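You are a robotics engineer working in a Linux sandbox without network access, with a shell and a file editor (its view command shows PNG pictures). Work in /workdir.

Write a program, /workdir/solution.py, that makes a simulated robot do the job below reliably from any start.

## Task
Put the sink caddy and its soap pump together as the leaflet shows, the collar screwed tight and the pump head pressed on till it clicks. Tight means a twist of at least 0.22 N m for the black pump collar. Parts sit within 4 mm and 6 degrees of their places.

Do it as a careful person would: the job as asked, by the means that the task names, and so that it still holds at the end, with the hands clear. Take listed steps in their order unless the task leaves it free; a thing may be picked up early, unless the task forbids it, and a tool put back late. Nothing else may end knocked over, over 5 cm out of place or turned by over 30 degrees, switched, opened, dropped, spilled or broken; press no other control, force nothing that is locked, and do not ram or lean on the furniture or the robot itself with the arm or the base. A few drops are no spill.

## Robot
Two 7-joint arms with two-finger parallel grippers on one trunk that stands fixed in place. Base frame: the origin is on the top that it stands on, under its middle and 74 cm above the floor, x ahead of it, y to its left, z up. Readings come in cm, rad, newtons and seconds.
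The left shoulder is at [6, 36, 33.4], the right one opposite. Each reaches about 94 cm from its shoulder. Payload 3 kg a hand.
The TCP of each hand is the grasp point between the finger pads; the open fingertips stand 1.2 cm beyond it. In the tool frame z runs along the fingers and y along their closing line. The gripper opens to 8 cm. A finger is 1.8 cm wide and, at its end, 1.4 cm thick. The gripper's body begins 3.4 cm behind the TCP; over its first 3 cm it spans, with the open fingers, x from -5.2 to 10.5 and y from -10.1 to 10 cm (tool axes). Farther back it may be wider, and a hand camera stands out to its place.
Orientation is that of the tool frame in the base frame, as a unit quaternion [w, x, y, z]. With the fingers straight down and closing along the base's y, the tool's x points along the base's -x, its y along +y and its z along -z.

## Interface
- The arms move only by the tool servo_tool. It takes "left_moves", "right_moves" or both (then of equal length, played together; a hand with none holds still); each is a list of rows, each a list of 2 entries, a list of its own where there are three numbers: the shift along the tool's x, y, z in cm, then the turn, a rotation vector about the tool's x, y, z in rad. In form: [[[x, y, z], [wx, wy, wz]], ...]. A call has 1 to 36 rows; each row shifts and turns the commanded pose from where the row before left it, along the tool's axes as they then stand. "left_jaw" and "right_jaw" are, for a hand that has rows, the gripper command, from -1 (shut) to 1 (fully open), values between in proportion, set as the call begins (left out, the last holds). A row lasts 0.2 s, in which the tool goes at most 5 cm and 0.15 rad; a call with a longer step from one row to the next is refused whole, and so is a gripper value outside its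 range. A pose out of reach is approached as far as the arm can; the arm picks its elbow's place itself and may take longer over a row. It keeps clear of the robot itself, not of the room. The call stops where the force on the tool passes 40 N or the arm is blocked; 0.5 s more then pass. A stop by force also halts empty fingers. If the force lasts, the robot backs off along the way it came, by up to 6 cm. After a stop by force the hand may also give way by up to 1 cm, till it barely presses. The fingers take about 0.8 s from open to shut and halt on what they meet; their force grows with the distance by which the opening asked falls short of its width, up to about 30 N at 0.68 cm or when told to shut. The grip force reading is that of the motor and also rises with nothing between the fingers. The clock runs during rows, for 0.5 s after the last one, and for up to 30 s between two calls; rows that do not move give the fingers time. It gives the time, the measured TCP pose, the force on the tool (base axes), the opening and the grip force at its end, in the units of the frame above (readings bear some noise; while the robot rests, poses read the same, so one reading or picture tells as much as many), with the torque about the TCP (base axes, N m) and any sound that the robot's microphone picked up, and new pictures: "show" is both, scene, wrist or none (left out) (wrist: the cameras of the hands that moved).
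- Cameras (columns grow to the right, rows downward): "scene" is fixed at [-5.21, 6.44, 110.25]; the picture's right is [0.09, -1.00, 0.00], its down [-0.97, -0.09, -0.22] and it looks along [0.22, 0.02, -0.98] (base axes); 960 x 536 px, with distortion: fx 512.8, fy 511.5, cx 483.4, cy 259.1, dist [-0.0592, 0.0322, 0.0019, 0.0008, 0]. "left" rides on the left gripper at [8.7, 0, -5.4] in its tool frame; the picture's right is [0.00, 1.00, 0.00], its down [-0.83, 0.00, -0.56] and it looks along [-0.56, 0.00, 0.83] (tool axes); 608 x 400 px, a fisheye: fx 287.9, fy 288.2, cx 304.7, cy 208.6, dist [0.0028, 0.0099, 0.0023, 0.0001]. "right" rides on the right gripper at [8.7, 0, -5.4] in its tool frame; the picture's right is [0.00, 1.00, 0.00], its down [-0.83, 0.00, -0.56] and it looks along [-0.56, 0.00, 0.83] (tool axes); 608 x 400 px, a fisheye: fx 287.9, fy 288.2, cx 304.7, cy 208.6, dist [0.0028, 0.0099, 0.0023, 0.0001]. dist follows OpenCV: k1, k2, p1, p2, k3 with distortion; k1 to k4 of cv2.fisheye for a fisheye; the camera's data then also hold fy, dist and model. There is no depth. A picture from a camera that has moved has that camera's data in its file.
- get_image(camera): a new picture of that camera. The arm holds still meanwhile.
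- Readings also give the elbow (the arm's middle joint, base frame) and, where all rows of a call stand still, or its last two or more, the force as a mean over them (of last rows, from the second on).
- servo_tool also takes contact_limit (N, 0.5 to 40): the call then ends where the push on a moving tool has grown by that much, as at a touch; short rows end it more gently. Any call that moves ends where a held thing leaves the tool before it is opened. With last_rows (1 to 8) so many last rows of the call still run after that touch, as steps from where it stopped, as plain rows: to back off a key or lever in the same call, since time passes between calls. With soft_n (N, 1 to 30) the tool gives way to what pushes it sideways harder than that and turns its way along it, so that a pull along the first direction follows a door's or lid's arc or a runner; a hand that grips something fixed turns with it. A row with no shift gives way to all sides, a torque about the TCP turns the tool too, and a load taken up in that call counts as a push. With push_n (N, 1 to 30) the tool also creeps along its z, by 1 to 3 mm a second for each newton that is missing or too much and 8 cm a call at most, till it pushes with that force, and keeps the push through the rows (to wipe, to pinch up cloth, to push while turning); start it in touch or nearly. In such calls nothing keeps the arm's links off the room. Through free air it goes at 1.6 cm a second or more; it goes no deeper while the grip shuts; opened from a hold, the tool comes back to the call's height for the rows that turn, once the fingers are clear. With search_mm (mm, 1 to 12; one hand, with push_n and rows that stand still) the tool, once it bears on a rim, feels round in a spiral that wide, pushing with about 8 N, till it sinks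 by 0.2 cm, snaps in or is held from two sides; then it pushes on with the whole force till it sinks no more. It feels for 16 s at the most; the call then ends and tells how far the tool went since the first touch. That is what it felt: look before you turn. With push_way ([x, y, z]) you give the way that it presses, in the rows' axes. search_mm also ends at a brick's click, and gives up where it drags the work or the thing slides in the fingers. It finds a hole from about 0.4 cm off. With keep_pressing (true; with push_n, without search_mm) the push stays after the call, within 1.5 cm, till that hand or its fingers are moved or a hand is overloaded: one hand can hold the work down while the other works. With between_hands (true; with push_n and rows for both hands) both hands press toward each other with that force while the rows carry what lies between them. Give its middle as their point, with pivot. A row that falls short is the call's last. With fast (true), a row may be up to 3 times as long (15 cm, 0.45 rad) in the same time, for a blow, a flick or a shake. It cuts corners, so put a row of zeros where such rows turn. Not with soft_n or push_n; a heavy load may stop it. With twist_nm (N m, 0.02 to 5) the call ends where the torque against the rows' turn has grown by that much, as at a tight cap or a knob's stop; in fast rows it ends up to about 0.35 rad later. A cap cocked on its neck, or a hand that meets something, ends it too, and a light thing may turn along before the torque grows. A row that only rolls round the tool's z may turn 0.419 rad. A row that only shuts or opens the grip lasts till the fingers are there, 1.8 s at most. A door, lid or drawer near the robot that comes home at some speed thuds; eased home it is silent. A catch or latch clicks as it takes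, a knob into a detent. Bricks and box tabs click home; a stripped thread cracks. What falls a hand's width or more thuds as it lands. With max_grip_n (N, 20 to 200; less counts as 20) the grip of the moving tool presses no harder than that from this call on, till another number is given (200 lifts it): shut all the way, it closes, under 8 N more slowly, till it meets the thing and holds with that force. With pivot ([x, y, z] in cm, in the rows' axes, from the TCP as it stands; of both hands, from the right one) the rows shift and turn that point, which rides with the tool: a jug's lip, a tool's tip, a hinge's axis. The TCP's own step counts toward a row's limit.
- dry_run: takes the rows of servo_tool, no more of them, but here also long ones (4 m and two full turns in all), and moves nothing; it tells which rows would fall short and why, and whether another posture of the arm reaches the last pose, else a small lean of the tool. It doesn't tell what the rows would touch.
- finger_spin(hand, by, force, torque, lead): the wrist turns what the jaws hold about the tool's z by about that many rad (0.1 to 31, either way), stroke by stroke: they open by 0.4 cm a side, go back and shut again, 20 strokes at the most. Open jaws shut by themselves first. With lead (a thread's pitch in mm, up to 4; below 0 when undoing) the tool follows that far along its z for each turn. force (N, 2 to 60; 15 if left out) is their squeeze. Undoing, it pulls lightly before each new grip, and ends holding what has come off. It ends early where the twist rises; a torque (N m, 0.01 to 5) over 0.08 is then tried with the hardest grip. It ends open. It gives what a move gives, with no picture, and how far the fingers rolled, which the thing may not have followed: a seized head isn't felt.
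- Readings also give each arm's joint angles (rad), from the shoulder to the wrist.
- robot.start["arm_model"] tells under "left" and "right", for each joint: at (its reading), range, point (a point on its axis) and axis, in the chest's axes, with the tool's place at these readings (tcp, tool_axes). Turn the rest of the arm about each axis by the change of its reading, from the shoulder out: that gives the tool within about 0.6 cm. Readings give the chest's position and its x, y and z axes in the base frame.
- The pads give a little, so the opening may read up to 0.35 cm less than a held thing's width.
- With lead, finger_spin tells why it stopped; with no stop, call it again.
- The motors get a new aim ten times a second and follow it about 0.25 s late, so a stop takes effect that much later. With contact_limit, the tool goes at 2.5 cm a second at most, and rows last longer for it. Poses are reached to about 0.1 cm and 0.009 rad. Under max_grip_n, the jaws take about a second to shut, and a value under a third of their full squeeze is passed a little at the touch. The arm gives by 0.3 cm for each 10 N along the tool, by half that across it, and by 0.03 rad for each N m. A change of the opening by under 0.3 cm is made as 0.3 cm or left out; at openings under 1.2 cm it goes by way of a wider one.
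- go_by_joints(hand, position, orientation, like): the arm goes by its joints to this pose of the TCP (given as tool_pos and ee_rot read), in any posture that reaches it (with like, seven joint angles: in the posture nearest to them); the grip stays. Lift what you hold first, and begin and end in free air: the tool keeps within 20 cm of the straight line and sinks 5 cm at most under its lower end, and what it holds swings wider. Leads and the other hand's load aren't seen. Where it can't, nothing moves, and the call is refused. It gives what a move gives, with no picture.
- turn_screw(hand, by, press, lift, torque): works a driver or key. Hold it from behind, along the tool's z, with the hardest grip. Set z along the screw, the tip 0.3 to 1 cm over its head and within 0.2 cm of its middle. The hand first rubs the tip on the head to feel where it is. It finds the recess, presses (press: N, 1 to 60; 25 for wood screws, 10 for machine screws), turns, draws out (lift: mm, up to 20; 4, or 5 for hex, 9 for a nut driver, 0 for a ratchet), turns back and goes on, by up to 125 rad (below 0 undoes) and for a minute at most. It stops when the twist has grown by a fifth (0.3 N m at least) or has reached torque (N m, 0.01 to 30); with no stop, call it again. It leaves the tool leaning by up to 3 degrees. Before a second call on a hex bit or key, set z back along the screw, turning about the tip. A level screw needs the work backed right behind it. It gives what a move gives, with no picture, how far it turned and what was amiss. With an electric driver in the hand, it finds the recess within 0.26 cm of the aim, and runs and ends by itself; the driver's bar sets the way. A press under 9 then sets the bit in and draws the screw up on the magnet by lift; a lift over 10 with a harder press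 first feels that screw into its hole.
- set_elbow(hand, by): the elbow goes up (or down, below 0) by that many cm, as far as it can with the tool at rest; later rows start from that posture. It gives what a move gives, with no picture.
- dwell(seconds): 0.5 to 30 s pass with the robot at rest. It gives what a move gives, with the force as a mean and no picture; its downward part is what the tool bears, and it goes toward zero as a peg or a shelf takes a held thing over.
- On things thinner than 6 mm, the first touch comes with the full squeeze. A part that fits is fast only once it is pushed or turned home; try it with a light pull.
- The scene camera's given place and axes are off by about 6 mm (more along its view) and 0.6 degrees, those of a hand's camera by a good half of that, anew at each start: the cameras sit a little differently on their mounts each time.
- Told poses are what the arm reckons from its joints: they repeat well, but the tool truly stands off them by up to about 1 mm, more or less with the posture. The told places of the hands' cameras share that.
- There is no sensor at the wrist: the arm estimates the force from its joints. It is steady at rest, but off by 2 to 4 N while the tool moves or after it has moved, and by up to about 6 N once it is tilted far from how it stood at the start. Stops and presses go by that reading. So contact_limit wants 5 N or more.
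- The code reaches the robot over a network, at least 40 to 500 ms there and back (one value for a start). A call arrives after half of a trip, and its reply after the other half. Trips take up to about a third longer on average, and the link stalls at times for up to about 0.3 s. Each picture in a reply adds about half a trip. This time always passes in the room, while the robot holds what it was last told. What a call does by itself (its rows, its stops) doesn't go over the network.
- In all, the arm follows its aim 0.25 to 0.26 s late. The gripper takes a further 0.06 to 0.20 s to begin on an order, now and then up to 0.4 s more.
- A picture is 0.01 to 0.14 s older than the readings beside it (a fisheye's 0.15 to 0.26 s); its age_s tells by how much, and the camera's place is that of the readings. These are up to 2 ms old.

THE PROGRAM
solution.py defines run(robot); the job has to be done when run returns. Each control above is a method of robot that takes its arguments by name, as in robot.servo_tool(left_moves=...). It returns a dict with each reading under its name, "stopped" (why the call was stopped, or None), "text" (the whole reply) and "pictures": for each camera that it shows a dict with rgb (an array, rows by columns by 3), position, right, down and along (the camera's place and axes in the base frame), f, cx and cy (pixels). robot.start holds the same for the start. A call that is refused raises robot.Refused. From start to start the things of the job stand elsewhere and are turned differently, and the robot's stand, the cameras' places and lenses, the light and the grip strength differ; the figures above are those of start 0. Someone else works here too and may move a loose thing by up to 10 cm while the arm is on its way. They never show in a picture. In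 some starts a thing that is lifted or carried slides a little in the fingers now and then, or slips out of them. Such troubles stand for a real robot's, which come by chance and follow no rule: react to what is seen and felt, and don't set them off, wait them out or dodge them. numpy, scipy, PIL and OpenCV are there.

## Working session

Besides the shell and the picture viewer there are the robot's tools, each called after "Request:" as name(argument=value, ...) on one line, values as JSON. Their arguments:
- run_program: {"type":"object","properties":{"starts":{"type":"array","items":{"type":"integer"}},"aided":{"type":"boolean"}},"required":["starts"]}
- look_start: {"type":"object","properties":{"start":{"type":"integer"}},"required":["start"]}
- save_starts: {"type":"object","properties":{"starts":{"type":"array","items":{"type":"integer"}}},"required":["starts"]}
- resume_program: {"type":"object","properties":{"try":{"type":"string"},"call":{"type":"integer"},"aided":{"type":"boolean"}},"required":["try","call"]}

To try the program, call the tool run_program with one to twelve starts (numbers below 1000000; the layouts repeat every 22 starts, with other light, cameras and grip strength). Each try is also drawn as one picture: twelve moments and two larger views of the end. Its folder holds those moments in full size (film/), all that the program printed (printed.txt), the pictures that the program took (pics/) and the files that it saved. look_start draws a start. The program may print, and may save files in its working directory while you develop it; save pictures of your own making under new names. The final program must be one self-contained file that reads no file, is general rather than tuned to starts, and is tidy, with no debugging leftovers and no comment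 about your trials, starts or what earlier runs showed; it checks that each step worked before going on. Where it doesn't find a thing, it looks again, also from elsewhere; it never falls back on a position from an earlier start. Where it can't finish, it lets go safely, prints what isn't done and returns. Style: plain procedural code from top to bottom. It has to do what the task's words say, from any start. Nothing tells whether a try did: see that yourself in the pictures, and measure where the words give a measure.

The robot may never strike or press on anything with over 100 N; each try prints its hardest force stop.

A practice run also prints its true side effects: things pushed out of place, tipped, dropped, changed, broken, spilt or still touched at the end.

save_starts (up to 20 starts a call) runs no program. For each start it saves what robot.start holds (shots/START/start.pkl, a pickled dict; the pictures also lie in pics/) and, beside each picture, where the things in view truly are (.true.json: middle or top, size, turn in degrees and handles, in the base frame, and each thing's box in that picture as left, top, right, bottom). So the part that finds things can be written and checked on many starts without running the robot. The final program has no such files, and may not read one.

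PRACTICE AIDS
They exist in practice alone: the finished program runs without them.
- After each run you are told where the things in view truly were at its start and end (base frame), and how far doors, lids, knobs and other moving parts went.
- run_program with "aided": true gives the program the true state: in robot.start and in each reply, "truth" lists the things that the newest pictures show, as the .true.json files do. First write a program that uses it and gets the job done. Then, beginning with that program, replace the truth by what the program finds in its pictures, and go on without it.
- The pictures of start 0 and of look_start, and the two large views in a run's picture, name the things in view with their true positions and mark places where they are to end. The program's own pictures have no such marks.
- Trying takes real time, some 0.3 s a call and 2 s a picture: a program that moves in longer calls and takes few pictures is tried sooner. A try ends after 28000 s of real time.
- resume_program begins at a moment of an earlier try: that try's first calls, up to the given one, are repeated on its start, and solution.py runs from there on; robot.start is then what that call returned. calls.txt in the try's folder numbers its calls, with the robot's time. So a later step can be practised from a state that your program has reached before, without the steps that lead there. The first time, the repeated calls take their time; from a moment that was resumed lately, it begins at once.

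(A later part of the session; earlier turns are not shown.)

View /tmp/a.png

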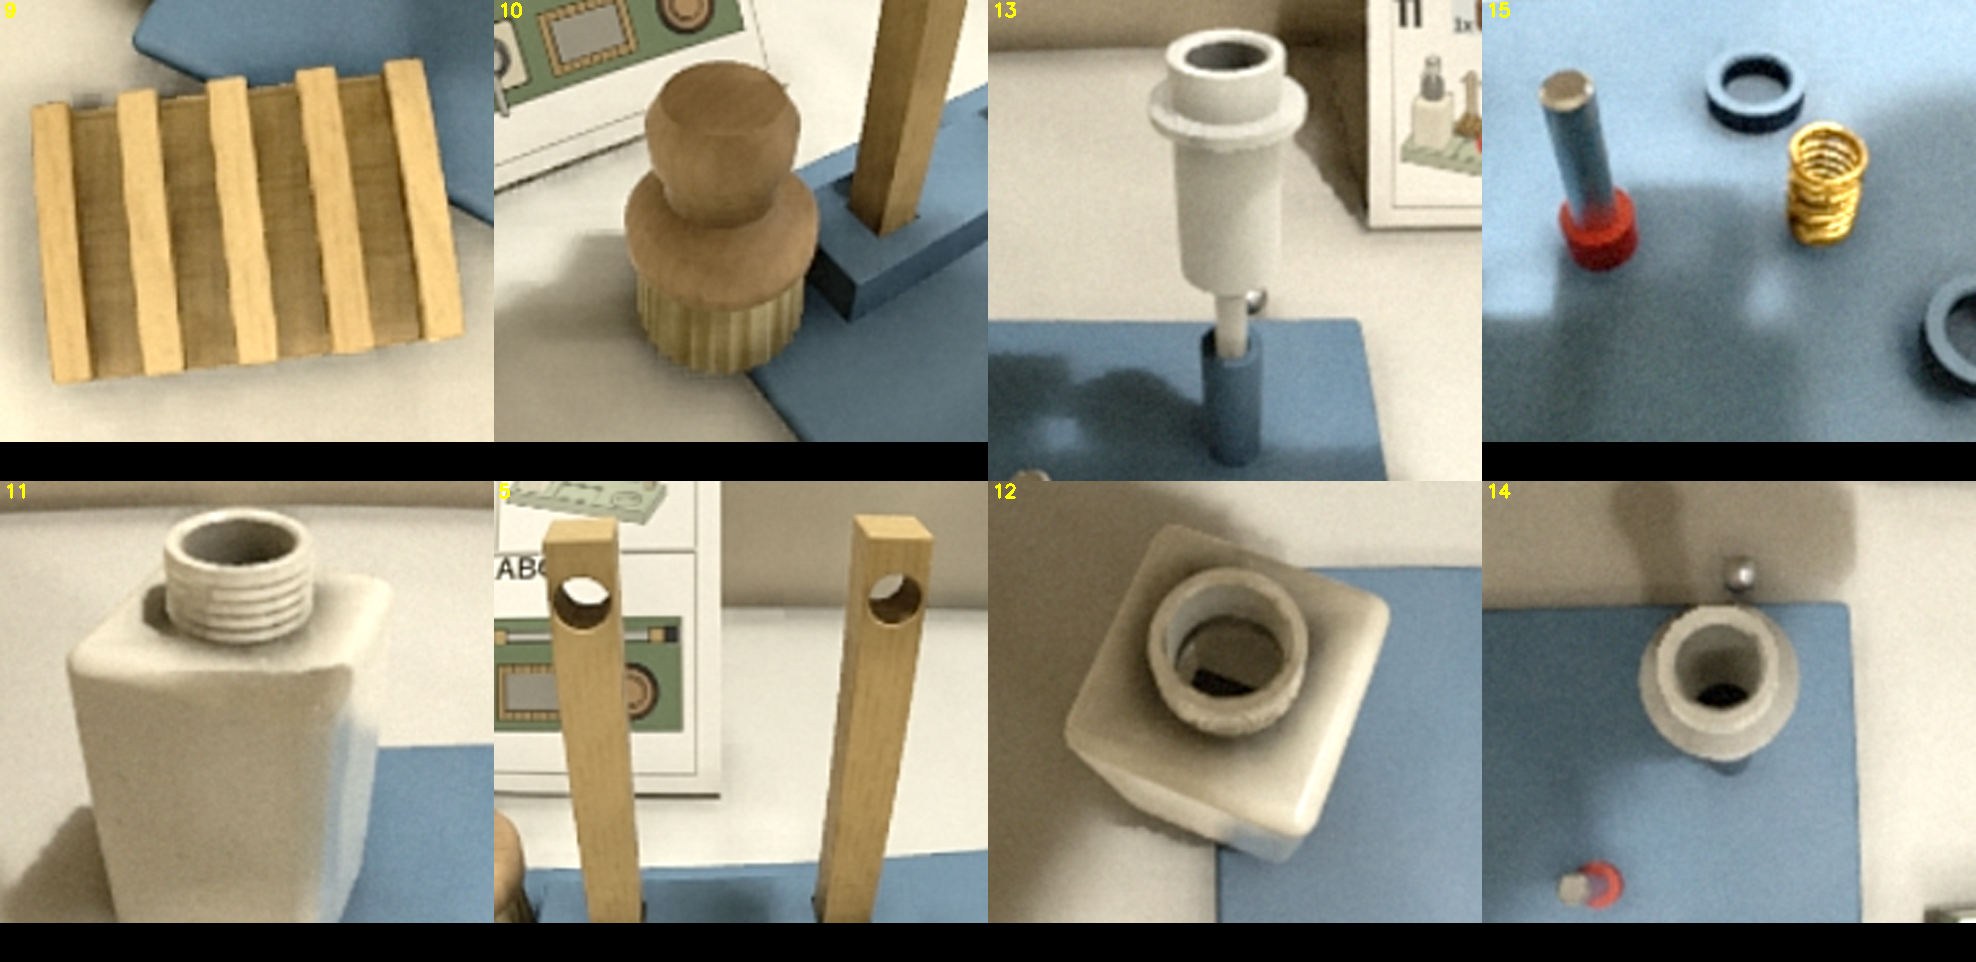

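```bash
mkdir -p /workdir/src; cd /workdir
cat > src/10_geometry.py <<'EOF'
from types import SimpleNamespace as Record

import cv2
import numpy as np
from scipy.spatial import cKDTree
from scipy.spatial.transform import Rotation

HANDS = ('left', 'right')
OTHER = {'left': 'right', 'right': 'left'}
X, Y, Z = np.eye(3)
DEG = np.pi / 180
world = Record()


class Trouble(Exception):
    """A step did not work out."""


# ---------------------------------------------------------------- poses (4 x 4, cm and rad)

def unit(v):
    return v / (np.linalg.norm(v, axis=-1, keepdims=True) + 1e-12)


def shift(*xyz):
    pose = np.eye(4)
    pose[:3, 3] = np.ravel(xyz)
    return pose


def turn(vector):
    pose = np.eye(4)
    pose[:3, :3] = cv2.Rodrigues(np.asarray(vector, float))[0]
    return pose


def turn_about(point, vector):
    return shift(point) @ turn(vector) @ shift(-np.asarray(point, float))


def turn_of(pose):
    return Rotation.from_matrix(pose[..., :3, :3]).as_rotvec()


def angle_between(a, b):
    return np.arccos(np.clip(np.sum(unit(a) * unit(b), axis=-1), -1, 1))


def turn_between(a, b):
    """The shortest turn that takes direction a to direction b."""
    return unit(np.cross(a, b)) * angle_between(a, b)


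def inverse(pose):
    return np.linalg.inv(pose)


def moved(pose, points):
    return np.asarray(points, float) @ pose[:3, :3].T + pose[:3, 3]


def blend(a, b, part):
    pose = a @ turn(turn_of(inverse(a) @ b) * part)
    pose[:3, 3] = a[:3, 3] + (b[:3, 3] - a[:3, 3]) * part
    return pose


def fingers_down(yaw=0.0, pitch=0.0):
    """Tool axes; with no yaw the camera is on the robot's side, and pitch swings the fingers away from it."""
    return turn(Z * yaw) @ turn(Y * (np.pi - pitch))


EOF
cat > src/20_shapes.py <<'EOF'
# ---------------------------------------------------------------- shapes of the things

def pieces(length, step):
    return np.maximum(1, np.ceil(length / step)).astype(int)


def skin(rings, colour, step):
    """A surface through closed rings of points: its triangles, and samples of its edges and faces."""
    rings = np.asarray(rings, float)
    ahead = np.roll(rings, -1, axis=1)
    a, b, c, d = rings[:-1], ahead[:-1], ahead[1:], rings[1:]
    normal = unit(np.cross(c - a, d - b))
    start, end, one, two = (np.concatenate([u.reshape(-1, 3), v.reshape(-1, 3)]) for u, v in (
        (a[1:], a), (b[1:], d), (normal[:-1], np.roll(normal, 1, axis=1)), (normal[1:], normal)))
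    length = np.linalg.norm(end - start, axis=1)
    count = pieces(length, step) * ((length > 1e-6) & (angle_between(one, two) > DEG))
    edge = np.repeat(np.arange(len(count)), count)
    along = (np.arange(len(edge)) - np.repeat(np.cumsum(count) - count, count) + 0.5)[:, None]
    span = (end - start)[edge] / count[edge, None]
    faces = []
    for p, q, r, s, n in zip(*(v.reshape(-1, 3) for v in (a, b, c, d, normal))):
        across = pieces(max(np.linalg.norm(q - p), np.linalg.norm(r - s)), step * 1.5)
        up = pieces(np.linalg.norm(s - p), step * 1.5)
        u, v = (g.reshape(-1, 1) for g in np.meshgrid((np.arange(across) + 0.5) / across, (np.arange(up) + 0.5) / up))
        spot = (p + (q - p) * u) * (1 - v) + (s + (r - s) * u) * v
        area = np.linalg.norm(np.cross(r - p, s - q)) / 2 / len(spot)
        faces.append(np.hstack([spot, np.tile([*n, area, COLOURS.index(colour)], (len(spot), 1))]))
    triangles = np.concatenate([np.stack(t, axis=2).reshape(-1, 3, 3) for t in ((a, b, c), (a, c, d))])
    size = np.linalg.norm(np.cross(triangles[:, 1] - triangles[:, 0], triangles[:, 2] - triangles[:, 0]), axis=1)
    return Record(triangles=triangles[size > 1e-8], faces=np.concatenate(faces),
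                  edges=np.stack([start[edge] + span * along, span, one[edge], two[edge]], axis=1))


def lathe(profile, colour, step, at=np.eye(4)):
    """A round body from (radius, height) pairs that run out, up and in again."""
    sides = 32 if step < 0.35 else 16
    angle = (np.arange(sides) + 0.5) * 2 * np.pi / sides
    rings = [np.stack([r * np.cos(angle), r * np.sin(angle), np.full(sides, z)], axis=1) for r, z in profile]
    return skin(moved(at, rings), colour, step)


def prism(levels, colour, step, at=np.eye(4)):
    """A body from (half length, half width, corner radius, height) levels."""
    rings = []
    for x, y, r, z in levels:
        arc = np.linspace(0, np.pi / 2, 4) if any(level[2] for level in levels) else [0.0]
        rings.append([[sx * (x - r) + r * np.cos(k * np.pi / 2 + t), sy * (y - r) + r * np.sin(k * np.pi / 2 + t), z]
                      for k, (sx, sy) in enumerate(((1, 1), (-1, 1), (-1, -1), (1, -1))) for t in arc])
    return skin(moved(at, rings), colour, step)


def block(x, y, low, high, colour, step, at=np.eye(4)):
    return prism([(0, 0, 0, low), (x, y, 0, low), (x, y, 0, high), (0, 0, 0, high)], colour, step, at)


def joined(*parts):
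    shape = Record(**{key: np.concatenate([getattr(p, key) for p in parts]) for key in ('triangles', 'faces', 'edges')})
    shape.sharp = angle_between(shape.edges[:, 2], shape.edges[:, 3]) > 40 * DEG
    points = np.concatenate([shape.triangles.reshape(-1, 3), shape.edges[:, 0], shape.faces[:, :3]])
    shape.cloud = points[np.unique(np.round(points / 0.25), axis=0, return_index=True)[1]]
    shape.middle = (points.min(axis=0) + points.max(axis=0)) / 2
    shape.radius = np.linalg.norm(points - shape.middle, axis=1).max()
    return shape


EOF
cat > src/50_arm.py <<'EOF'
# ---------------------------------------------------------------- the arms' reach and room

def make_arm(hand, reply):
    """The arm's joints, and a row of balls (link, middle, radius) that covers its links."""
    model = reply['arm_model'][hand]
    chest = shift(reply['chest position'])
    chest[:3, :3] = np.transpose(reply['chest axes'])
    point, axis = moved(chest, model['point']), unit(np.array(model['axis']) @ chest[:3, :3].T)
    tool = shift(model['tcp'])
    tool[:3, :3] = Rotation.from_matrix(np.transpose(model['tool_axes'])).as_matrix()
    tool = chest @ tool
    shoulder, elbow, wrist = point[0], point[3], point[4]
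    upper = unit(point[2] - shoulder)
    fore = axis[4] * np.sign(axis[4] @ (wrist - elbow))
    balls = [(0, shoulder - Z * down, radius) for down, radius in ((28, 9.0), (20, 7.2), (12, 6.8))]
    balls += [(0, shoulder - Z * 28 - X * 7, 10.0)]
    balls += [(1, shoulder + axis[1] * side, 6.6) for side in (-6.5, 0, 6.5)]
    balls += [(2, shoulder + upper * out, 6.6) for out in (10, 17, 24)]
    balls += [(3, elbow + axis[3] * side, 6.2) for side in (-5.5, 0, 5.5)]
    balls += [(4, wrist - fore * back, 6.2) for back in (32, 25)]
    balls += [(5, wrist - fore * back + axis[5] * side, radius)
              for back, radius in ((17, 4.6), (9, 4.6), (0, 5.2)) for side in (-6.5, 0, 6.5)]
    balls += [(6, moved(tool, -Z * back), radius) for back, radius in ((13, 4.6), (17, 4.6), (21, 5.0), (24.5, 4.8))]
    balls += [(7, moved(tool, [0, side, -back]), 4.0) for side in (-7, -2.5, 2.5, 7) for back in (6.5, 11)]
    balls += [(7, moved(tool, middle), 2.6) for middle in ([8.7, 0, -5.4], [0, 4, -1], [0, -4, -1], [0, 0, -1])]
    link, middle, radius = (np.array(column) for column in zip(*balls))
    low, high = np.transpose(model['range'])
    return Record(at=np.array(model['at']), point=point, axis=axis, tool=tool, low=low, high=high,
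                  link=link, middle=middle, radius=radius, rest=np.array([0, -0.2, 0, 2.2, 0, 1.1, 0]))


def link_poses(hand, joints):
    """For rows of joint angles, how each of the eight links has moved."""
    arm = world.arms[hand]
    angle = (np.atleast_2d(joints) - arm.at)[..., None, None]
    cross = np.cross(np.eye(3)[None], arm.axis[:, None])
    steps = np.tile(np.eye(4), (len(angle), 8, 1, 1))
    steps[:, 1:, :3, :3] = np.eye(3) + np.sin(angle) * cross + (1 - np.cos(angle)) * (cross @ cross)
    steps[:, 1:, :3, 3] = arm.point - (steps[:, 1:, :3, :3] @ arm.point[..., None])[..., 0]
    for link in range(2, 8):
        steps[:, link] = steps[:, link - 1] @ steps[:, link]
    return steps


def tool_poses(hand, joints):
    return link_poses(hand, joints)[:, 7] @ world.arms[hand].tool


def ball_places(hand, joints):
    arm = world.arms[hand]
    links = link_poses(hand, joints)[:, arm.link]
    return (links[..., :3, :3] @ arm.middle[..., None])[..., 0] + links[..., :3, 3]


def solve_joints(hand, goals, seeds, rounds=60, ease=0.0):
    """Joint angles for each goal from its seed, and whether they reach it; ease pulls off the joints' limits."""
    arm = world.arms[hand]
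    joints = np.array(np.broadcast_to(seeds, (len(goals), 7)), float)
    for done in range(rounds + 1):
        links = link_poses(hand, joints)
        tool = links[:, 7] @ arm.tool
        miss = np.hstack([(goals[:, :3, 3] - tool[:, :3, 3]) / 30, turn_of(goals @ np.swapaxes(tool * (np.arange(4) < 3), 1, 2))])
        if done == rounds:
            return joints, np.linalg.norm(miss, axis=1) < 0.004
        axis = (links[:, :7, :3, :3] @ arm.axis[..., None])[..., 0]
        point = (links[:, :7, :3, :3] @ arm.point[..., None])[..., 0] + links[:, :7, :3, 3]
        rates = np.swapaxes(np.concatenate([np.cross(axis, tool[:, None, :3, 3] - point) / 30, axis], axis=2), 1, 2)
        pull = np.exp((arm.low - joints) / 0.15) - np.exp((joints - arm.high) / 0.15)
        pull = pull * ease * (done < rounds - 12)
        rest = miss - (rates @ pull[..., None])[..., 0]
        square = rates @ np.swapaxes(rates, 1, 2) + np.eye(6) * 0.002
        step = pull + (np.swapaxes(rates, 1, 2) @ np.linalg.solve(square, rest[..., None]))[..., 0]
        step *= np.minimum(1, 0.4 / (np.abs(step).max(axis=1, keepdims=True) + 1e-9))
        joints = np.clip(joints + step, arm.low + 0.02, arm.high - 0.02)


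EOF
cat > dev/build.py <<'EOF'
import glob,sys
def text(extra=None,upto=None):
    fs=sorted(glob.glob('/workdir/src/[0-9]*.py'))
    s=''.join(open(f).read() for f in fs)
    for e in (extra or []): s+='\n\n'+open(e).read()
    return s
if __name__=='__main__':
    open('/workdir/solution.py','w').write(text(sys.argv[1:]).rstrip('\n')+'\n')
EOF
cat > dev/lib.py <<'EOF'
import glob as _g
for _f in sorted(_g.glob('/workdir/src/[0-9]*.py')): exec(compile(open(_f).read(),_f,'exec'),globals())
import pickle,json,time,sys,os,glob
np.set_printoptions(precision=2,suppress=True,linewidth=200)
def load_start(s): return pickle.load(open(f'/workdir/shots/{s}/start.pkl','rb'))
EOF
cat > /tmp/t1.py <<'EOF'
exec(open('/workdir/dev/lib.py').read())
def proj(pic,P):
    c=(P-pic['position'])@np.stack([pic['right'],pic['down'],pic['along']],1)
    uv=cv2.projectPoints(c,np.zeros(3),np.zeros(3),np.array([[pic['f'],0,pic['cx']],[0,pic['fy'],pic['cy']],[0,0,1]]),pic['dist'])[0][:,0]
    return uv,c[:,2]
out=[]
for s in (17,12):
    d=load_start(s); world.arms={h:make_arm(h,d) for h in HANDS}
    pic=d['pictures']['scene'];im=pic['rgb'].copy()
    for h in HANDS:
        q=d[h+'_joint angles'];print(tool_poses(h,q)[0,:3,3],d[h+'_tool_pos'])
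        uv,z=proj(pic,ball_places(h,q)[0])
        for u,zz,r in zip(uv,z,world.arms[h].radius):
            if zz>5 and abs(u).max()<3000: cv2.circle(im,(int(u[0]),int(u[1])),int(pic['f']*r/zz),(255,0,0),1)
    out.append(im)
cv2.imwrite('/tmp/a.png',np.hstack(out)[...,::-1])
t=time.time()
G=np.array([shift(38,22,10)@fingers_down(y) for y in np.arange(0,6.2,0.1)])
q,ok=solve_joints('left',G,world.arms['left'].rest,ease=0.2);print(time.time()-t,ok.astype(int),q[[0,10,20,40]])
EOF
python3 /tmp/t1.py
```

```text
[36.04 45.04 25.12] [36.08, 44.98, 25.12]
[48.42  2.92 28.27] [48.41, 2.93, 28.27]
[59.31 34.51 34.64] [59.36, 34.51, 34.74]
[ 63.71 -27.07  29.2 ] [63.7, -27.0, 29.16]
0.10520291328430176 [1 1 1 1 1 1 1 1 1 1 1 1 1 1 1 1 1 1 1 1 1 1 1 1 1 1 0 0 0 0 0 0 1 1 1 1 1 1 1 1 1 1 1 1 1 1 1 1 1 1 1 1 1 1 1 1 1 1 1 1 1 1] [[ 0.16 -0.03  0.26  2.88  0.02  0.29  0.4 ]
 [ 0.02 -0.03  0.41  2.88  0.04  0.29  1.38]
 [-1.01 -0.38  1.65  2.81  0.93  0.48  1.76]
 [ 0.47 -0.03 -0.06  2.88 -0.    0.29 -1.87]]
```

View /tmp/a.png

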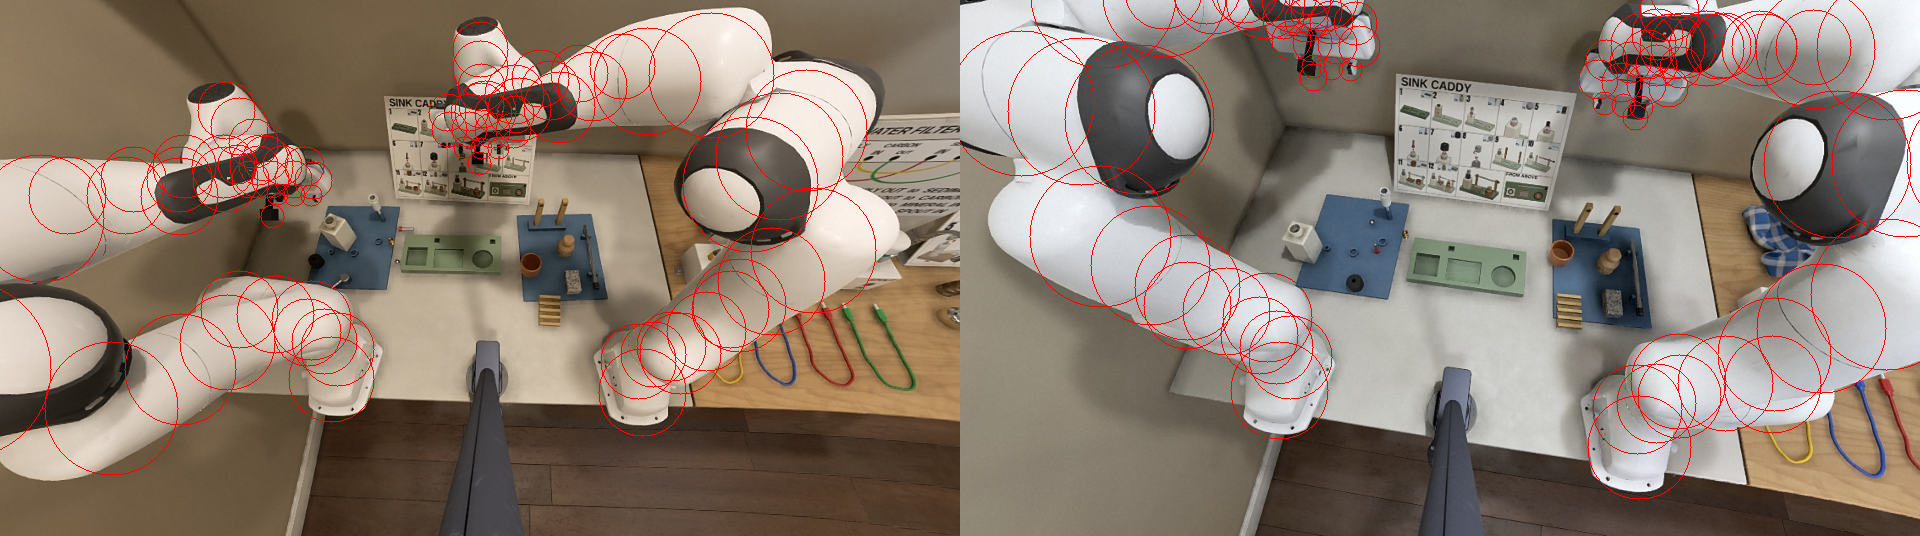

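```bash
cd /workdir; cat > src/30_camera.py <<'EOF'
# ---------------------------------------------------------------- cameras

def told_camera(picture):
    pose = shift(picture['position'])
    pose[:3, :3] = Rotation.from_matrix(np.stack([picture[k] for k in ('right', 'down', 'along')], axis=1)).as_matrix()
    return pose


def make_view(picture, hand=None, tool=None, gap=8.0):
    """A picture with its lens, and with the tool's pose and opening if it is from a hand."""
    image = picture['rgb'].astype(np.float32)
    return Record(image=image, hand=hand, tool=tool, gap=gap, told=told_camera(picture), nudge=np.eye(4),
                  fisheye=picture.get('model') == 'fisheye', dist=np.asarray(picture['dist'], float),
                  focal=np.array([picture['f'], picture['fy']]), centre=np.array([picture['cx'], picture['cy']]))


def camera_pose(view):
    if view.hand is None:
        return view.told
    return view.tool @ view.nudge @ world.mounts[view.hand] @ inverse(view.tool) @ view.told


def pixels(view, local):
    """Where points given in the camera's own axes fall in its picture."""
    x, y, z = local[..., 0], local[..., 1], local[..., 2]
    k = view.dist.astype(local.dtype)
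    if view.fisheye:
        off = np.hypot(x, y) + 1e-9
        angle = np.arctan2(off, z)
        square = np.minimum(angle * angle, 2)
        scale = angle * (1 + square * (k[0] + square * (k[1] + square * (k[2] + square * k[3])))) / off
        u, v = x * scale, y * scale
    else:
        x, y = x / np.maximum(z, 1e-3), y / np.maximum(z, 1e-3)
        square = np.minimum(x * x + y * y, 3)
        scale = 1 + square * (k[0] + square * (k[1] + square * k[4]))
        u = x * scale + 2 * k[2] * x * y + k[3] * (square + 2 * x * x)
        v = y * scale + k[2] * (square + 2 * y * y) + 2 * k[3] * x * y
    return np.stack([u, v], axis=-1) * view.focal.astype(local.dtype) + view.centre.astype(local.dtype)


def project(view, points):
    return pixels(view, moved(inverse(camera_pose(view)), points))


def in_picture(view, spots, border=3):
    height, width = view.image.shape[:2]
    u, v = spots[..., 0], spots[..., 1]
    inside = (u > border) & (u < width - 1 - border) & (v > border) & (v < height - 1 - border)
    if view.fisheye:
        inside &= (u - view.centre[0]) ** 2 + (v - view.centre[1]) ** 2 < (view.focal[0] * 1.04) ** 2
    return inside


def sample(image, spots):
    """The picture's values at places between its pixels."""
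    flat = spots.reshape(-1, 2).astype(np.float32)
    padded = np.pad(flat, ((0, 512 - len(flat) % 512), (0, 0))).reshape(-1, 512, 2)
    values = cv2.remap(image, padded, None, cv2.INTER_LINEAR, borderMode=cv2.BORDER_REPLICATE)
    return values.reshape(-1, *image.shape[2:])[:len(flat)].reshape(*spots.shape[:-1], *image.shape[2:])


EOF
cat > /tmp/t1.py <<'EOF'
exec(open('/workdir/dev/lib.py').read())
out=[]
for s in range(22):
    d=load_start(s); v=make_view(d['pictures']['scene'])
    xs=np.arange(95,-25,-0.5);ys=np.arange(95,-85,-0.5)
    G=np.stack(list(np.meshgrid(xs,ys,indexing='ij'))+[np.zeros((len(xs),len(ys)))],-1)
    uv=project(v,G);im=sample(v.image,uv)*in_picture(v,uv)[...,None]
    im=np.ascontiguousarray(im.astype(np.uint8))
    f=im.astype(float)+1;g=((f[...,1]/f[...,0]>1.08)&(f[...,1]/f[...,2]>1.08)&(G[...,0]<46)&(G[...,0]>15)).astype(np.uint8)
    n,l,st,c=cv2.connectedComponentsWithStats(g);k=1+st[1:,4].argmax();bx,by=95-c[k,1]/2,95-c[k,0]/2
    cv2.line(im,(int((95-by-60)*2),0),(int((95-by-60)*2),240),(255,0,0),1)
    cv2.line(im,(0,int((95-bx-40)*2)),(360,int((95-bx-40)*2)),(255,0,0),1)
    cv2.circle(im,(190,190),2,(255,255,0),-1)
    cv2.putText(im,f'{s} {bx:.0f} {by:.0f}',(200,14),0,0.5,(255,255,0),1)
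    out.append(im)
out=out[:20]
cv2.imwrite('/tmp/a.png',np.vstack([np.hstack(out[i:i+5]) for i in range(0,20,5)])[...,::-1])
EOF
python3 /tmp/t1.py
```

```text
(no output)
```

View /tmp/a.png

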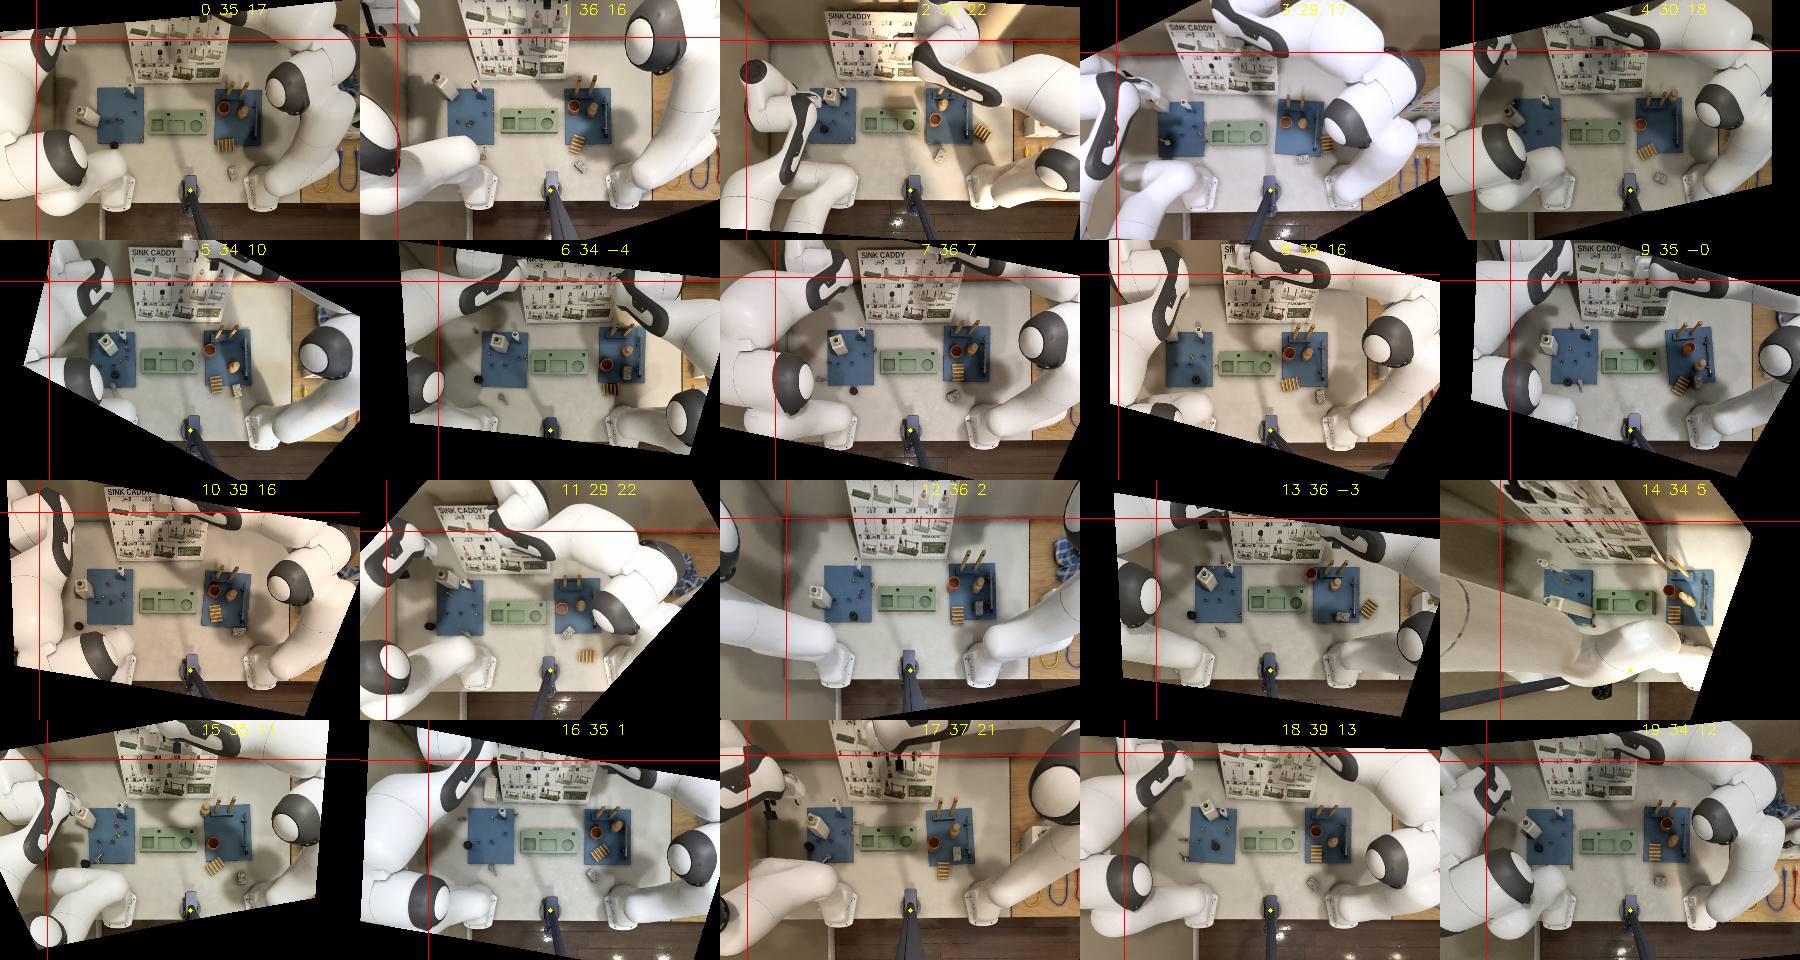

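```bash
cd /workdir; cat >> src/50_arm.py <<'EOF'
def hand_boxes(gap):
    """Middles and half sizes of boxes, in the tool's axes, that cover the hand with a little to spare."""
    boxes = [((-2.6, -10.5, -10), (2.6, 10.5, -3.15)), ((-3.4, -6, -10), (3.4, 6, -5.5)),
             ((-4.7, -9.3, -15), (4.7, 9.3, -9.8)), ((-1.5, -10.5, -13), (1.5, 10.5, -9.8)),
             ((-5.5, -2.2, -8.5), (-2, 2.2, -3.8)), ((6.5, -2.0, -7.8), (10.8, 2.0, -3.3)), ((2, -1, -10.3), (7.5, 1, -5.7))]
    for side in (-1, 1):
        boxes += [((-0.95, side * gap / 2, -0.8), (0.95, side * (gap / 2 + 1.45), 1.2)),
                  ((-1.1, side * (gap / 2 + 0.3), -2.0), (1.1, side * (gap / 2 + 2.2), -0.8)),
                  ((-1.2, side * (gap / 2 + 0.6), -3.4), (1.2, side * (gap / 2 + 2.7), -2.0))]
    boxes = np.array(boxes, float)
    return boxes.mean(axis=1), np.abs(boxes[:, 1] - boxes[:, 0]) / 2


def box_corners(middles, halves):
    signs = np.array([[x, y, z] for x in (-1, 1) for y in (-1, 1) for z in (-1, 1)])
    return (middles[:, None] + halves[:, None] * signs).reshape(-1, 3)


def obstacles(skip=()):
    """Points on everything that stands in the room, but the things in skip."""
    clouds = [moved(t.pose, t.shape.cloud) for t in world.things.values() if t.hand is None and t.name not in skip]
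    return cKDTree(np.concatenate(clouds + [[[0, 0, -50]]]))


def wall_room(points):
    return np.minimum(world.walls[0] - points[..., 0], world.walls[1] - points[..., 1])


def hand_room(tools, gap, tree, load=None):
    """The free room, up to 4 cm, round the hand and the points it carries, for each tool pose."""
    middles, halves = hand_boxes(gap)
    corners = box_corners(middles, halves)
    room = np.empty(len(tools))
    for i, tool in enumerate(tools):
        outline = moved(tool, corners if load is None else np.vstack([corners, load]))
        room[i] = min(4, outline[:, 2].min(), wall_room(outline).min() - 1)
        near = (tree.data[tree.query_ball_point(moved(tool, -5 * Z), 16)] - tool[:3, 3]) @ tool[:3, :3]
        near = near[(np.abs(near[:, 0] - 2.5) < 12) & (np.abs(near[:, 1]) < 14.5) & (near[:, 2] < 5.2)]
        if len(near) and room[i] > -1:
            out = np.abs(near[:, None] - middles) - halves
            room[i] = min(room[i], np.where(out.max(axis=2) > 0, np.linalg.norm(np.maximum(out, 0), axis=2), out.max(axis=2)).min())
        if load is not None:
            room[i] = min(room[i], tree.query(outline[len(corners):], distance_upper_bound=4)[0].min() - 0.2)
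    return room


def arm_room(hand, joints, tree, others=None):
    """The free room round the arm's links, for each row of joint angles; others are the other arm's angles."""
    arm, other = world.arms[hand], world.arms[OTHER[hand]]
    balls = ball_places(hand, joints)
    links, swinging = (arm.link > 1) & (arm.link < 7), arm.link > 1
    room = np.minimum(wall_room(balls) - 1.5, balls[..., 2] - 0.5)
    room = np.minimum(room, np.minimum(tree.query(balls, distance_upper_bound=14)[0], 14) - 0.5)
    room = (room - arm.radius)[:, links].min(axis=1)
    mast = np.hypot(balls[..., 0] + 1, balls[..., 1]) - np.where(balls[..., 2] < 25, 7.5, 4.5) - arm.radius
    theirs = ball_places(OTHER[hand], joints_now(OTHER[hand]) if others is None else others)[0]
    apart = np.linalg.norm(balls[:, swinging, None] - theirs, axis=3) - arm.radius[swinging, None] - other.radius - 1.5
    outer, inner = arm.link >= 5, arm.link <= 1
    folded = np.linalg.norm(balls[:, outer, None] - balls[:, None, inner], axis=3) - arm.radius[outer, None] - arm.radius[inner]
    return np.min([room, mast[:, swinging].min(axis=1), apart.min(axis=(1, 2)), folded.min(axis=(1, 2))], axis=0)


def posture_cost(hand, joints):
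    """Low for postures that are far from the joints' limits and free to move every way."""
    arm = world.arms[hand]
    margin = np.minimum(joints - arm.low, arm.high - joints)
    links = link_poses(hand, joints)
    axis = (links[:, :7, :3, :3] @ arm.axis[..., None])[..., 0]
    point = (links[:, :7, :3, :3] @ arm.point[..., None])[..., 0] + links[:, :7, :3, 3]
    rates = np.concatenate([np.cross(axis, (links[:, 7] @ arm.tool)[:, None, :3, 3] - point) / 30, axis], axis=2)
    freedom = np.linalg.svd(rates, compute_uv=False)[:, -1]
    return (3 * np.exp(-margin / 0.12).sum(axis=1) + 3 * np.exp(-freedom / 0.08)
            + 0.06 * (joints[:, [2, 4]] ** 2).sum(axis=1))


def postures(hand, chains, tree, others=None):
    """For each chain of nearby tool poses, the best joint angles along it and their cost (inf: out of reach)."""
    arm, now = world.arms[hand], joints_now(hand)
    chains = np.asarray(chains)
    seeds = np.array([now] + [[0, 0.3, elbow, 2.3, wrist, 0.7, 0] for elbow, wrist in (
        (0, 0), (0, 2.2), (0, -2.2), (1, 0), (-1, 0), (1.2, 1.6), (-1.2, -1.6), (1.2, -1.6), (-1.2, 1.6))])
    goals = np.repeat(chains, len(seeds), axis=0)
    joints = np.tile(seeds, (len(chains), 1))
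    fresh = np.arange(len(joints)) % len(seeds) > 0
    bearing = np.arctan2(*(goals[:, 0, 1::-1, 3] - arm.point[0, 1::-1]).T) * arm.axis[0, 2]
    joints[fresh, 0] = (bearing - 0.8 * joints[:, 2])[fresh]
    roll = turn_of(inverse(tool_poses(hand, joints)) @ goals[:, 0])[:, 2] * np.sign(arm.axis[6] @ arm.tool[:3, 2])
    centre = (arm.low[6] + arm.high[6]) / 2
    joints[fresh, 6] = (centre + (joints[:, 6] + roll - centre + np.pi) % (2 * np.pi) - np.pi)[fresh]
    cost, route = np.zeros(len(joints)), []
    for k in range(chains.shape[1]):
        good = np.isfinite(cost)
        joints = joints.copy()
        if good.any():
            joints[good], reached = solve_joints(hand, goals[good, k], joints[good], 14 if k else 50, 0 if k else 0.25)
            room = arm_room(hand, joints[good], tree, others)
            here = posture_cost(hand, joints[good]) + 1.5 * np.exp(-room / 2)
            if k:
                here += 3 * np.maximum(np.abs(joints - route[-1])[good].max(axis=1) - 0.5, 0)
            cost[good] = np.where(reached & (room > 0), np.maximum(cost[good], here), np.inf)
        route.append(joints)
    cost += 0.04 * np.abs(route[0] - now).sum(axis=1)
    best = cost.reshape(len(chains), -1).argmin(axis=1) + np.arange(len(chains)) * len(seeds)
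    return np.stack(route, axis=1)[best], cost[best]


EOF
cat > src/60_motion.py <<'EOF'
# ---------------------------------------------------------------- moving

def joints_now(hand):
    return np.array(world.reply[hand + '_joint angles'])


def tool_now(hand):
    pose = shift(world.reply[hand + '_tool_pos'])
    pose[:3, :3] = Rotation.from_quat(np.roll(world.reply[hand + '_ee_rot'], -1)).as_matrix()
    return pose


def gap_now(hand):
    return world.reply[hand + '_finger_gap']


def force_now(hand):
    return np.array(world.reply[hand + '_contact_force'])


def load_of(hand):
    """Points, in the tool's axes, on what the hand holds."""
    for thing in world.things.values():
        if thing.hand == hand:
            return moved(thing.pose, thing.rough.cloud[::3])
    return None


def row_between(a, b):
    step = inverse(a) @ b
    return [step[:3, 3].tolist(), turn_of(step).tolist()]


def servo(hand, goals, step=3.0, still=0, **options):
    """Straight moves of the tool through the goals; returns why it stopped short, or None."""
    poses = [world.aims[hand]]
    for goal in goals:
        start = poses[-1]
        count = pieces(max(np.linalg.norm(goal[:3, 3] - start[:3, 3]) / step,
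                           np.linalg.norm(turn_of(inverse(start) @ goal)) / 0.12), 1)
        poses += [blend(start, goal, (k + 1) / count) for k in range(count)]
    poses += poses[-1:] * still
    if 'jaw' in options:
        options[hand + '_jaw'] = options.pop('jaw')
    for first in range(0, len(poses) - 1, 36):
        part = poses[first:first + 37]
        rows = [row_between(a, b) for a, b in zip(part, part[1:])]
        world.reply = world.robot.servo_tool(**{hand + '_moves': rows}, **options)
        guided = 'push_n' in options or 'soft_n' in options
        world.aims[hand] = tool_now(hand) if world.reply['stopped'] or guided else part[-1]
        if world.reply['stopped']:
            return world.reply['stopped']
    return None


def joint_line(a, b):
    return np.linspace(a, b, pieces(np.abs(b - a).max(), 0.05) + 1)


def route_room(hand, a, b, tree):
    """The least room along the joints' straight way from a to b, beyond what is asked for there."""
    line = joint_line(a, b)
    room = arm_room(hand, line, tree)
    if room.min() < min(0, room[0] - 0.3):
        return -1.0
    tools = tool_poses(hand, line)
    room = hand_room(tools, gap_now(hand), tree, load_of(hand))
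    gone = np.linalg.norm(tools[:, :3, 3] - tools[0, :3, 3], axis=1) + 10 * np.abs(line - a).max(axis=1)
    left = np.linalg.norm(tools[:, :3, 3] - tools[-1, :3, 3], axis=1) + 10 * np.abs(line - b).max(axis=1)
    asked = np.minimum(2.5, np.minimum(room[0] - 0.25 + 0.1 * gone, room[-1] - 0.25 + 0.1 * left))
    return (room - asked).min()


def find_route(hand, goal, tree):
    """Postures that lead from where the arm is to the goal through free air."""
    start = joints_now(hand)
    if route_room(hand, start, goal, tree) >= 0:
        return [goal]
    arm, nodes = world.arms[hand], [start, goal]
    for joints in (start, (start + goal) / 2, goal):
        tool = tool_poses(hand, joints)[0]
        outward = unit((tool[:3, 3] - arm.point[0]) * [1, 1, 0])
        lifted = [shift(Z * up + outward * out) @ tool for up, out in ((5, 0), (12, 0), (22, 0), (12, 10), (12, -10))]
        found, reached = solve_joints(hand, np.array(lifted), joints, 25)
        nodes += list(found[reached])
    for spread in (0.25, 0.5, 0.8):
        for _ in range(3):
            part = world.random.random((12, 1))
            extra = start * part + goal * (1 - part) + world.random.normal(0, spread, (12, 7))
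            extra = np.clip(extra - [0, 0.3, 0, 0.3, 0, 0, 0], arm.low + 0.1, arm.high - 0.1)
            free = (arm_room(hand, extra, tree) > 1) & (hand_room(tool_poses(hand, extra), gap_now(hand), tree, load_of(hand)) > 3)
            nodes += list(extra[free])
    nodes = np.array(nodes)
    length = np.linalg.norm(nodes[:, None] - nodes, axis=2) + 0.4
    length[0, 1] = np.inf
    checked = set()
    for _ in range(250):
        before = dijkstra(length, indices=0, return_predecessors=True)[1]
        if before[1] < 0:
            break
        way = [1]
        while way[0] != 0:
            way.insert(0, before[way[0]])
        for i, j in zip(way, way[1:]):
            if (i, j) not in checked and route_room(hand, nodes[i], nodes[j], tree) < 0:
                length[i, j] = np.inf
                break
            checked.add((i, j))
        else:
            return list(nodes[way[1:]])
    raise Trouble(f'no free way for the {hand} arm')


def go_leg(hand, joints, goal=None):
    """One straight move of the joints, in halves where the tool would swing wide."""
    start = joints_now(hand)
    places = tool_poses(hand, joint_line(start, joints))[:, :3, 3]
    straight = np.linspace(places[0], places[-1], len(places))
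    if np.linalg.norm(places - straight, axis=1).max() > 14 or places[:, 2].min() < straight[:, 2].min() - 3.5:
        go_leg(hand, (start + joints) / 2)
        return go_leg(hand, joints, goal)
    goal = tool_poses(hand, joints)[0] if goal is None else goal
    try:
        world.reply = world.robot.go_by_joints(
            hand=hand, position=goal[:3, 3].tolist(), like=joints.tolist(),
            orientation=np.roll(Rotation.from_matrix(goal[:3, :3]).as_quat(), 1).tolist())
    except world.robot.Refused as refusal:
        raise Trouble(f'the {hand} arm refused a move ({refusal})')
    world.aims[hand] = tool_now(hand) if world.reply['stopped'] else goal
    if world.reply['stopped']:
        raise Trouble(f"the {hand} arm was stopped ({world.reply['stopped']})")


def travel(hand, goal, joints=None):
    """Take the tool through free air to the goal."""
    tree = obstacles()
    if joints is None:
        route, cost = postures(hand, [[goal]], tree)
        if not np.isfinite(cost[0]):
            raise Trouble(f'the {hand} arm cannot reach a pose')
        joints = route[0, 0]
    legs = find_route(hand, joints, tree)
    for leg in legs[:-1]:
        go_leg(hand, leg)
    go_leg(hand, joints, goal)


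def set_jaws(hand, gap, **options):
    servo(hand, [], still=1, jaw=float(np.clip(gap / 4 - 1, -1, 1)), **options)


def take_view(hand):
    picture = world.robot.get_image(camera=hand)['pictures'][hand]
    return make_view(picture, hand, told_camera(picture) @ inverse(world.lenses[hand]), gap_now(hand))


def wake(robot):
    world.robot, world.reply, world.things, world.random = robot, robot.start, {}, np.random.default_rng(1)
    world.arms = {hand: make_arm(hand, robot.start) for hand in HANDS}
    world.aims = {hand: tool_now(hand) for hand in HANDS}
    world.lenses = {hand: inverse(tool_now(hand)) @ told_camera(robot.start['pictures'][hand]) for hand in HANDS}
    world.mounts = {hand: np.eye(4) for hand in HANDS}


EOF
sed -i 's/^from scipy.spatial import cKDTree/from scipy.sparse.csgraph import dijkstra\nfrom scipy.spatial import cKDTree/' src/10_geometry.py
cat > /tmp/t1.py <<'EOF'
exec(open('/workdir/dev/lib.py').read())
d=load_start(15); wake(Record(start=d)); world.walls=(76,71)
a=world.arms['left']
for q in ([0.728,-1.454,-0.983,2.988,-0.949,1.656,0.091],[0.747, -1.333, -0.983, 2.986, -0.918, 1.553, 0.119],[0.841, -1.201, -0.92, 2.965, -0.829, 1.415, 0.297]):
    b=ball_places('left',q)[0];k=(b[:,1]+a.radius).argmax();print(b[k],a.radius[k],a.link[k])
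L=[]
for s in range(40):
    d=load_start(s); wake(Record(start=d))
    for h in HANDS: L.append(np.r_[world.lenses[h][:3,3],world.lenses[h][:3,:3].ravel()])
np.set_printoptions(precision=4)
print(np.mean(L,0),np.std(L,0))
np.set_printoptions(precision=1)
d=load_start(15); wake(Record(start=d)); world.walls=(76,71)
tree=obstacles()
for h,pts in (('left',[(17.1,43.4),(13.1,54.8),(14.7,50.1),(15.9,23.7),(18.4,33.3),(25.6,34.3),(31,27),(36,35)]),('right',[(17.1,43.4),(18.4,33.3),(5.7,-15.6),(15,-25),(21,-29.5),(29,-34),(36,-36)])):
  for p in pts:
    t=time.time();res=[]
    for pitch in (0,30):
        ch=[[shift(*p,2)@fingers_down(y*DEG,pitch*DEG),shift(*p,10)@fingers_down(y*DEG,pitch*DEG)] for y in range(0,360,30)]
        r,c=postures(h,ch,tree);res.append(c)
    print(h,p,res[0],res[1],round(time.time()-t,2))
EOF
python3 /tmp/t1.py
```

```text
[-10.84  64.28  37.09] 6.2 3
[-9.81 64.14 40.85] 6.2 3
[-6.13 64.39 45.41] 6.2 3
[ 8.6551  0.0011 -5.2461  0.0003 -0.8268 -0.5624  1.      0.0003  0.0001  0.0001 -0.5624  0.8268] [0.0357 0.0318 0.0476 0.001  0.0005 0.0007 0.     0.0011 0.001  0.0011 0.0007 0.0005]
left (17.1, 43.4) [inf inf inf inf inf inf inf inf inf inf inf inf] [inf inf inf inf inf inf inf inf inf inf inf inf] 0.56
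left (13.1, 54.8) [inf inf inf inf inf inf inf inf inf inf inf inf] [inf inf inf inf inf 3.1 inf 3.2 inf inf inf inf] 0.45
left (14.7, 50.1) [inf inf inf inf inf inf inf inf inf inf inf inf] [inf inf inf inf inf inf inf inf inf inf inf inf] 0.42
left (15.9, 23.7) [inf inf inf inf inf inf inf inf inf inf inf inf] [inf inf inf inf inf inf inf inf inf inf inf inf] 0.42
left (18.4, 33.3) [inf inf inf inf inf inf inf inf inf inf inf inf] [inf inf inf inf inf inf inf inf inf inf inf inf] 0.3
left (25.6, 34.3) [inf inf inf inf inf inf inf inf inf inf inf inf] [inf inf inf 4.1 inf 2.8 2.6 4.5 inf inf inf inf] 0.25
left (31, 27) [inf 3.2 3.2 3.5 3.7 3.9 3.2 3.4 inf 4.5 inf inf] [4.4 inf 2.6 2.6 1.2 0.8 0.7 1.  2.  1.9 4.1 inf] 0.26
left (36, 35) [4.8 4.7 4.7 2.9 4.8 4.8 4.8 2.6 3.3 4.7 4.7 4.8] [4.5 inf 1.6 3.4 1.7 0.7 0.5 0.5 0.8 1.4 2.5 2.2] 0.27
right (17.1, 43.4) [inf inf inf inf inf inf inf inf inf inf inf inf] [inf inf inf inf inf inf inf inf inf inf inf inf] 0.22
right (18.4, 33.3) [inf inf inf inf inf inf inf inf inf inf inf inf] [inf inf inf inf inf inf 1.7 inf inf inf inf inf] 0.39
right (5.7, -15.6) [inf inf inf inf inf inf inf inf inf inf inf inf] [inf inf inf inf inf inf 3.7 inf inf inf inf inf] 0.42
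right (15, -25) [inf inf inf inf inf inf inf inf inf inf inf inf] [inf inf inf inf inf inf inf inf inf inf inf inf] 0.26
right (21, -29.5) [inf inf inf inf inf inf inf inf inf inf inf inf] [inf inf inf inf inf inf inf inf inf inf inf inf] 0.22
right (29, -34) [5.  5.  4.9 4.9 4.9 4.8 4.7 4.8 4.8 4.9 4.9 4.9] [inf inf 3.  3.  2.9 1.6 1.3 1.5 2.5 inf inf inf] 0.25
right (36, -36) [4.8 4.8 4.8 4.8 3.1 2.6 4.9 4.9 3.  3.  4.8 4.8] [3.9 2.2 1.5 1.4 0.8 0.5 0.5 0.8 1.9 3.2 1.5 inf] 0.49
```

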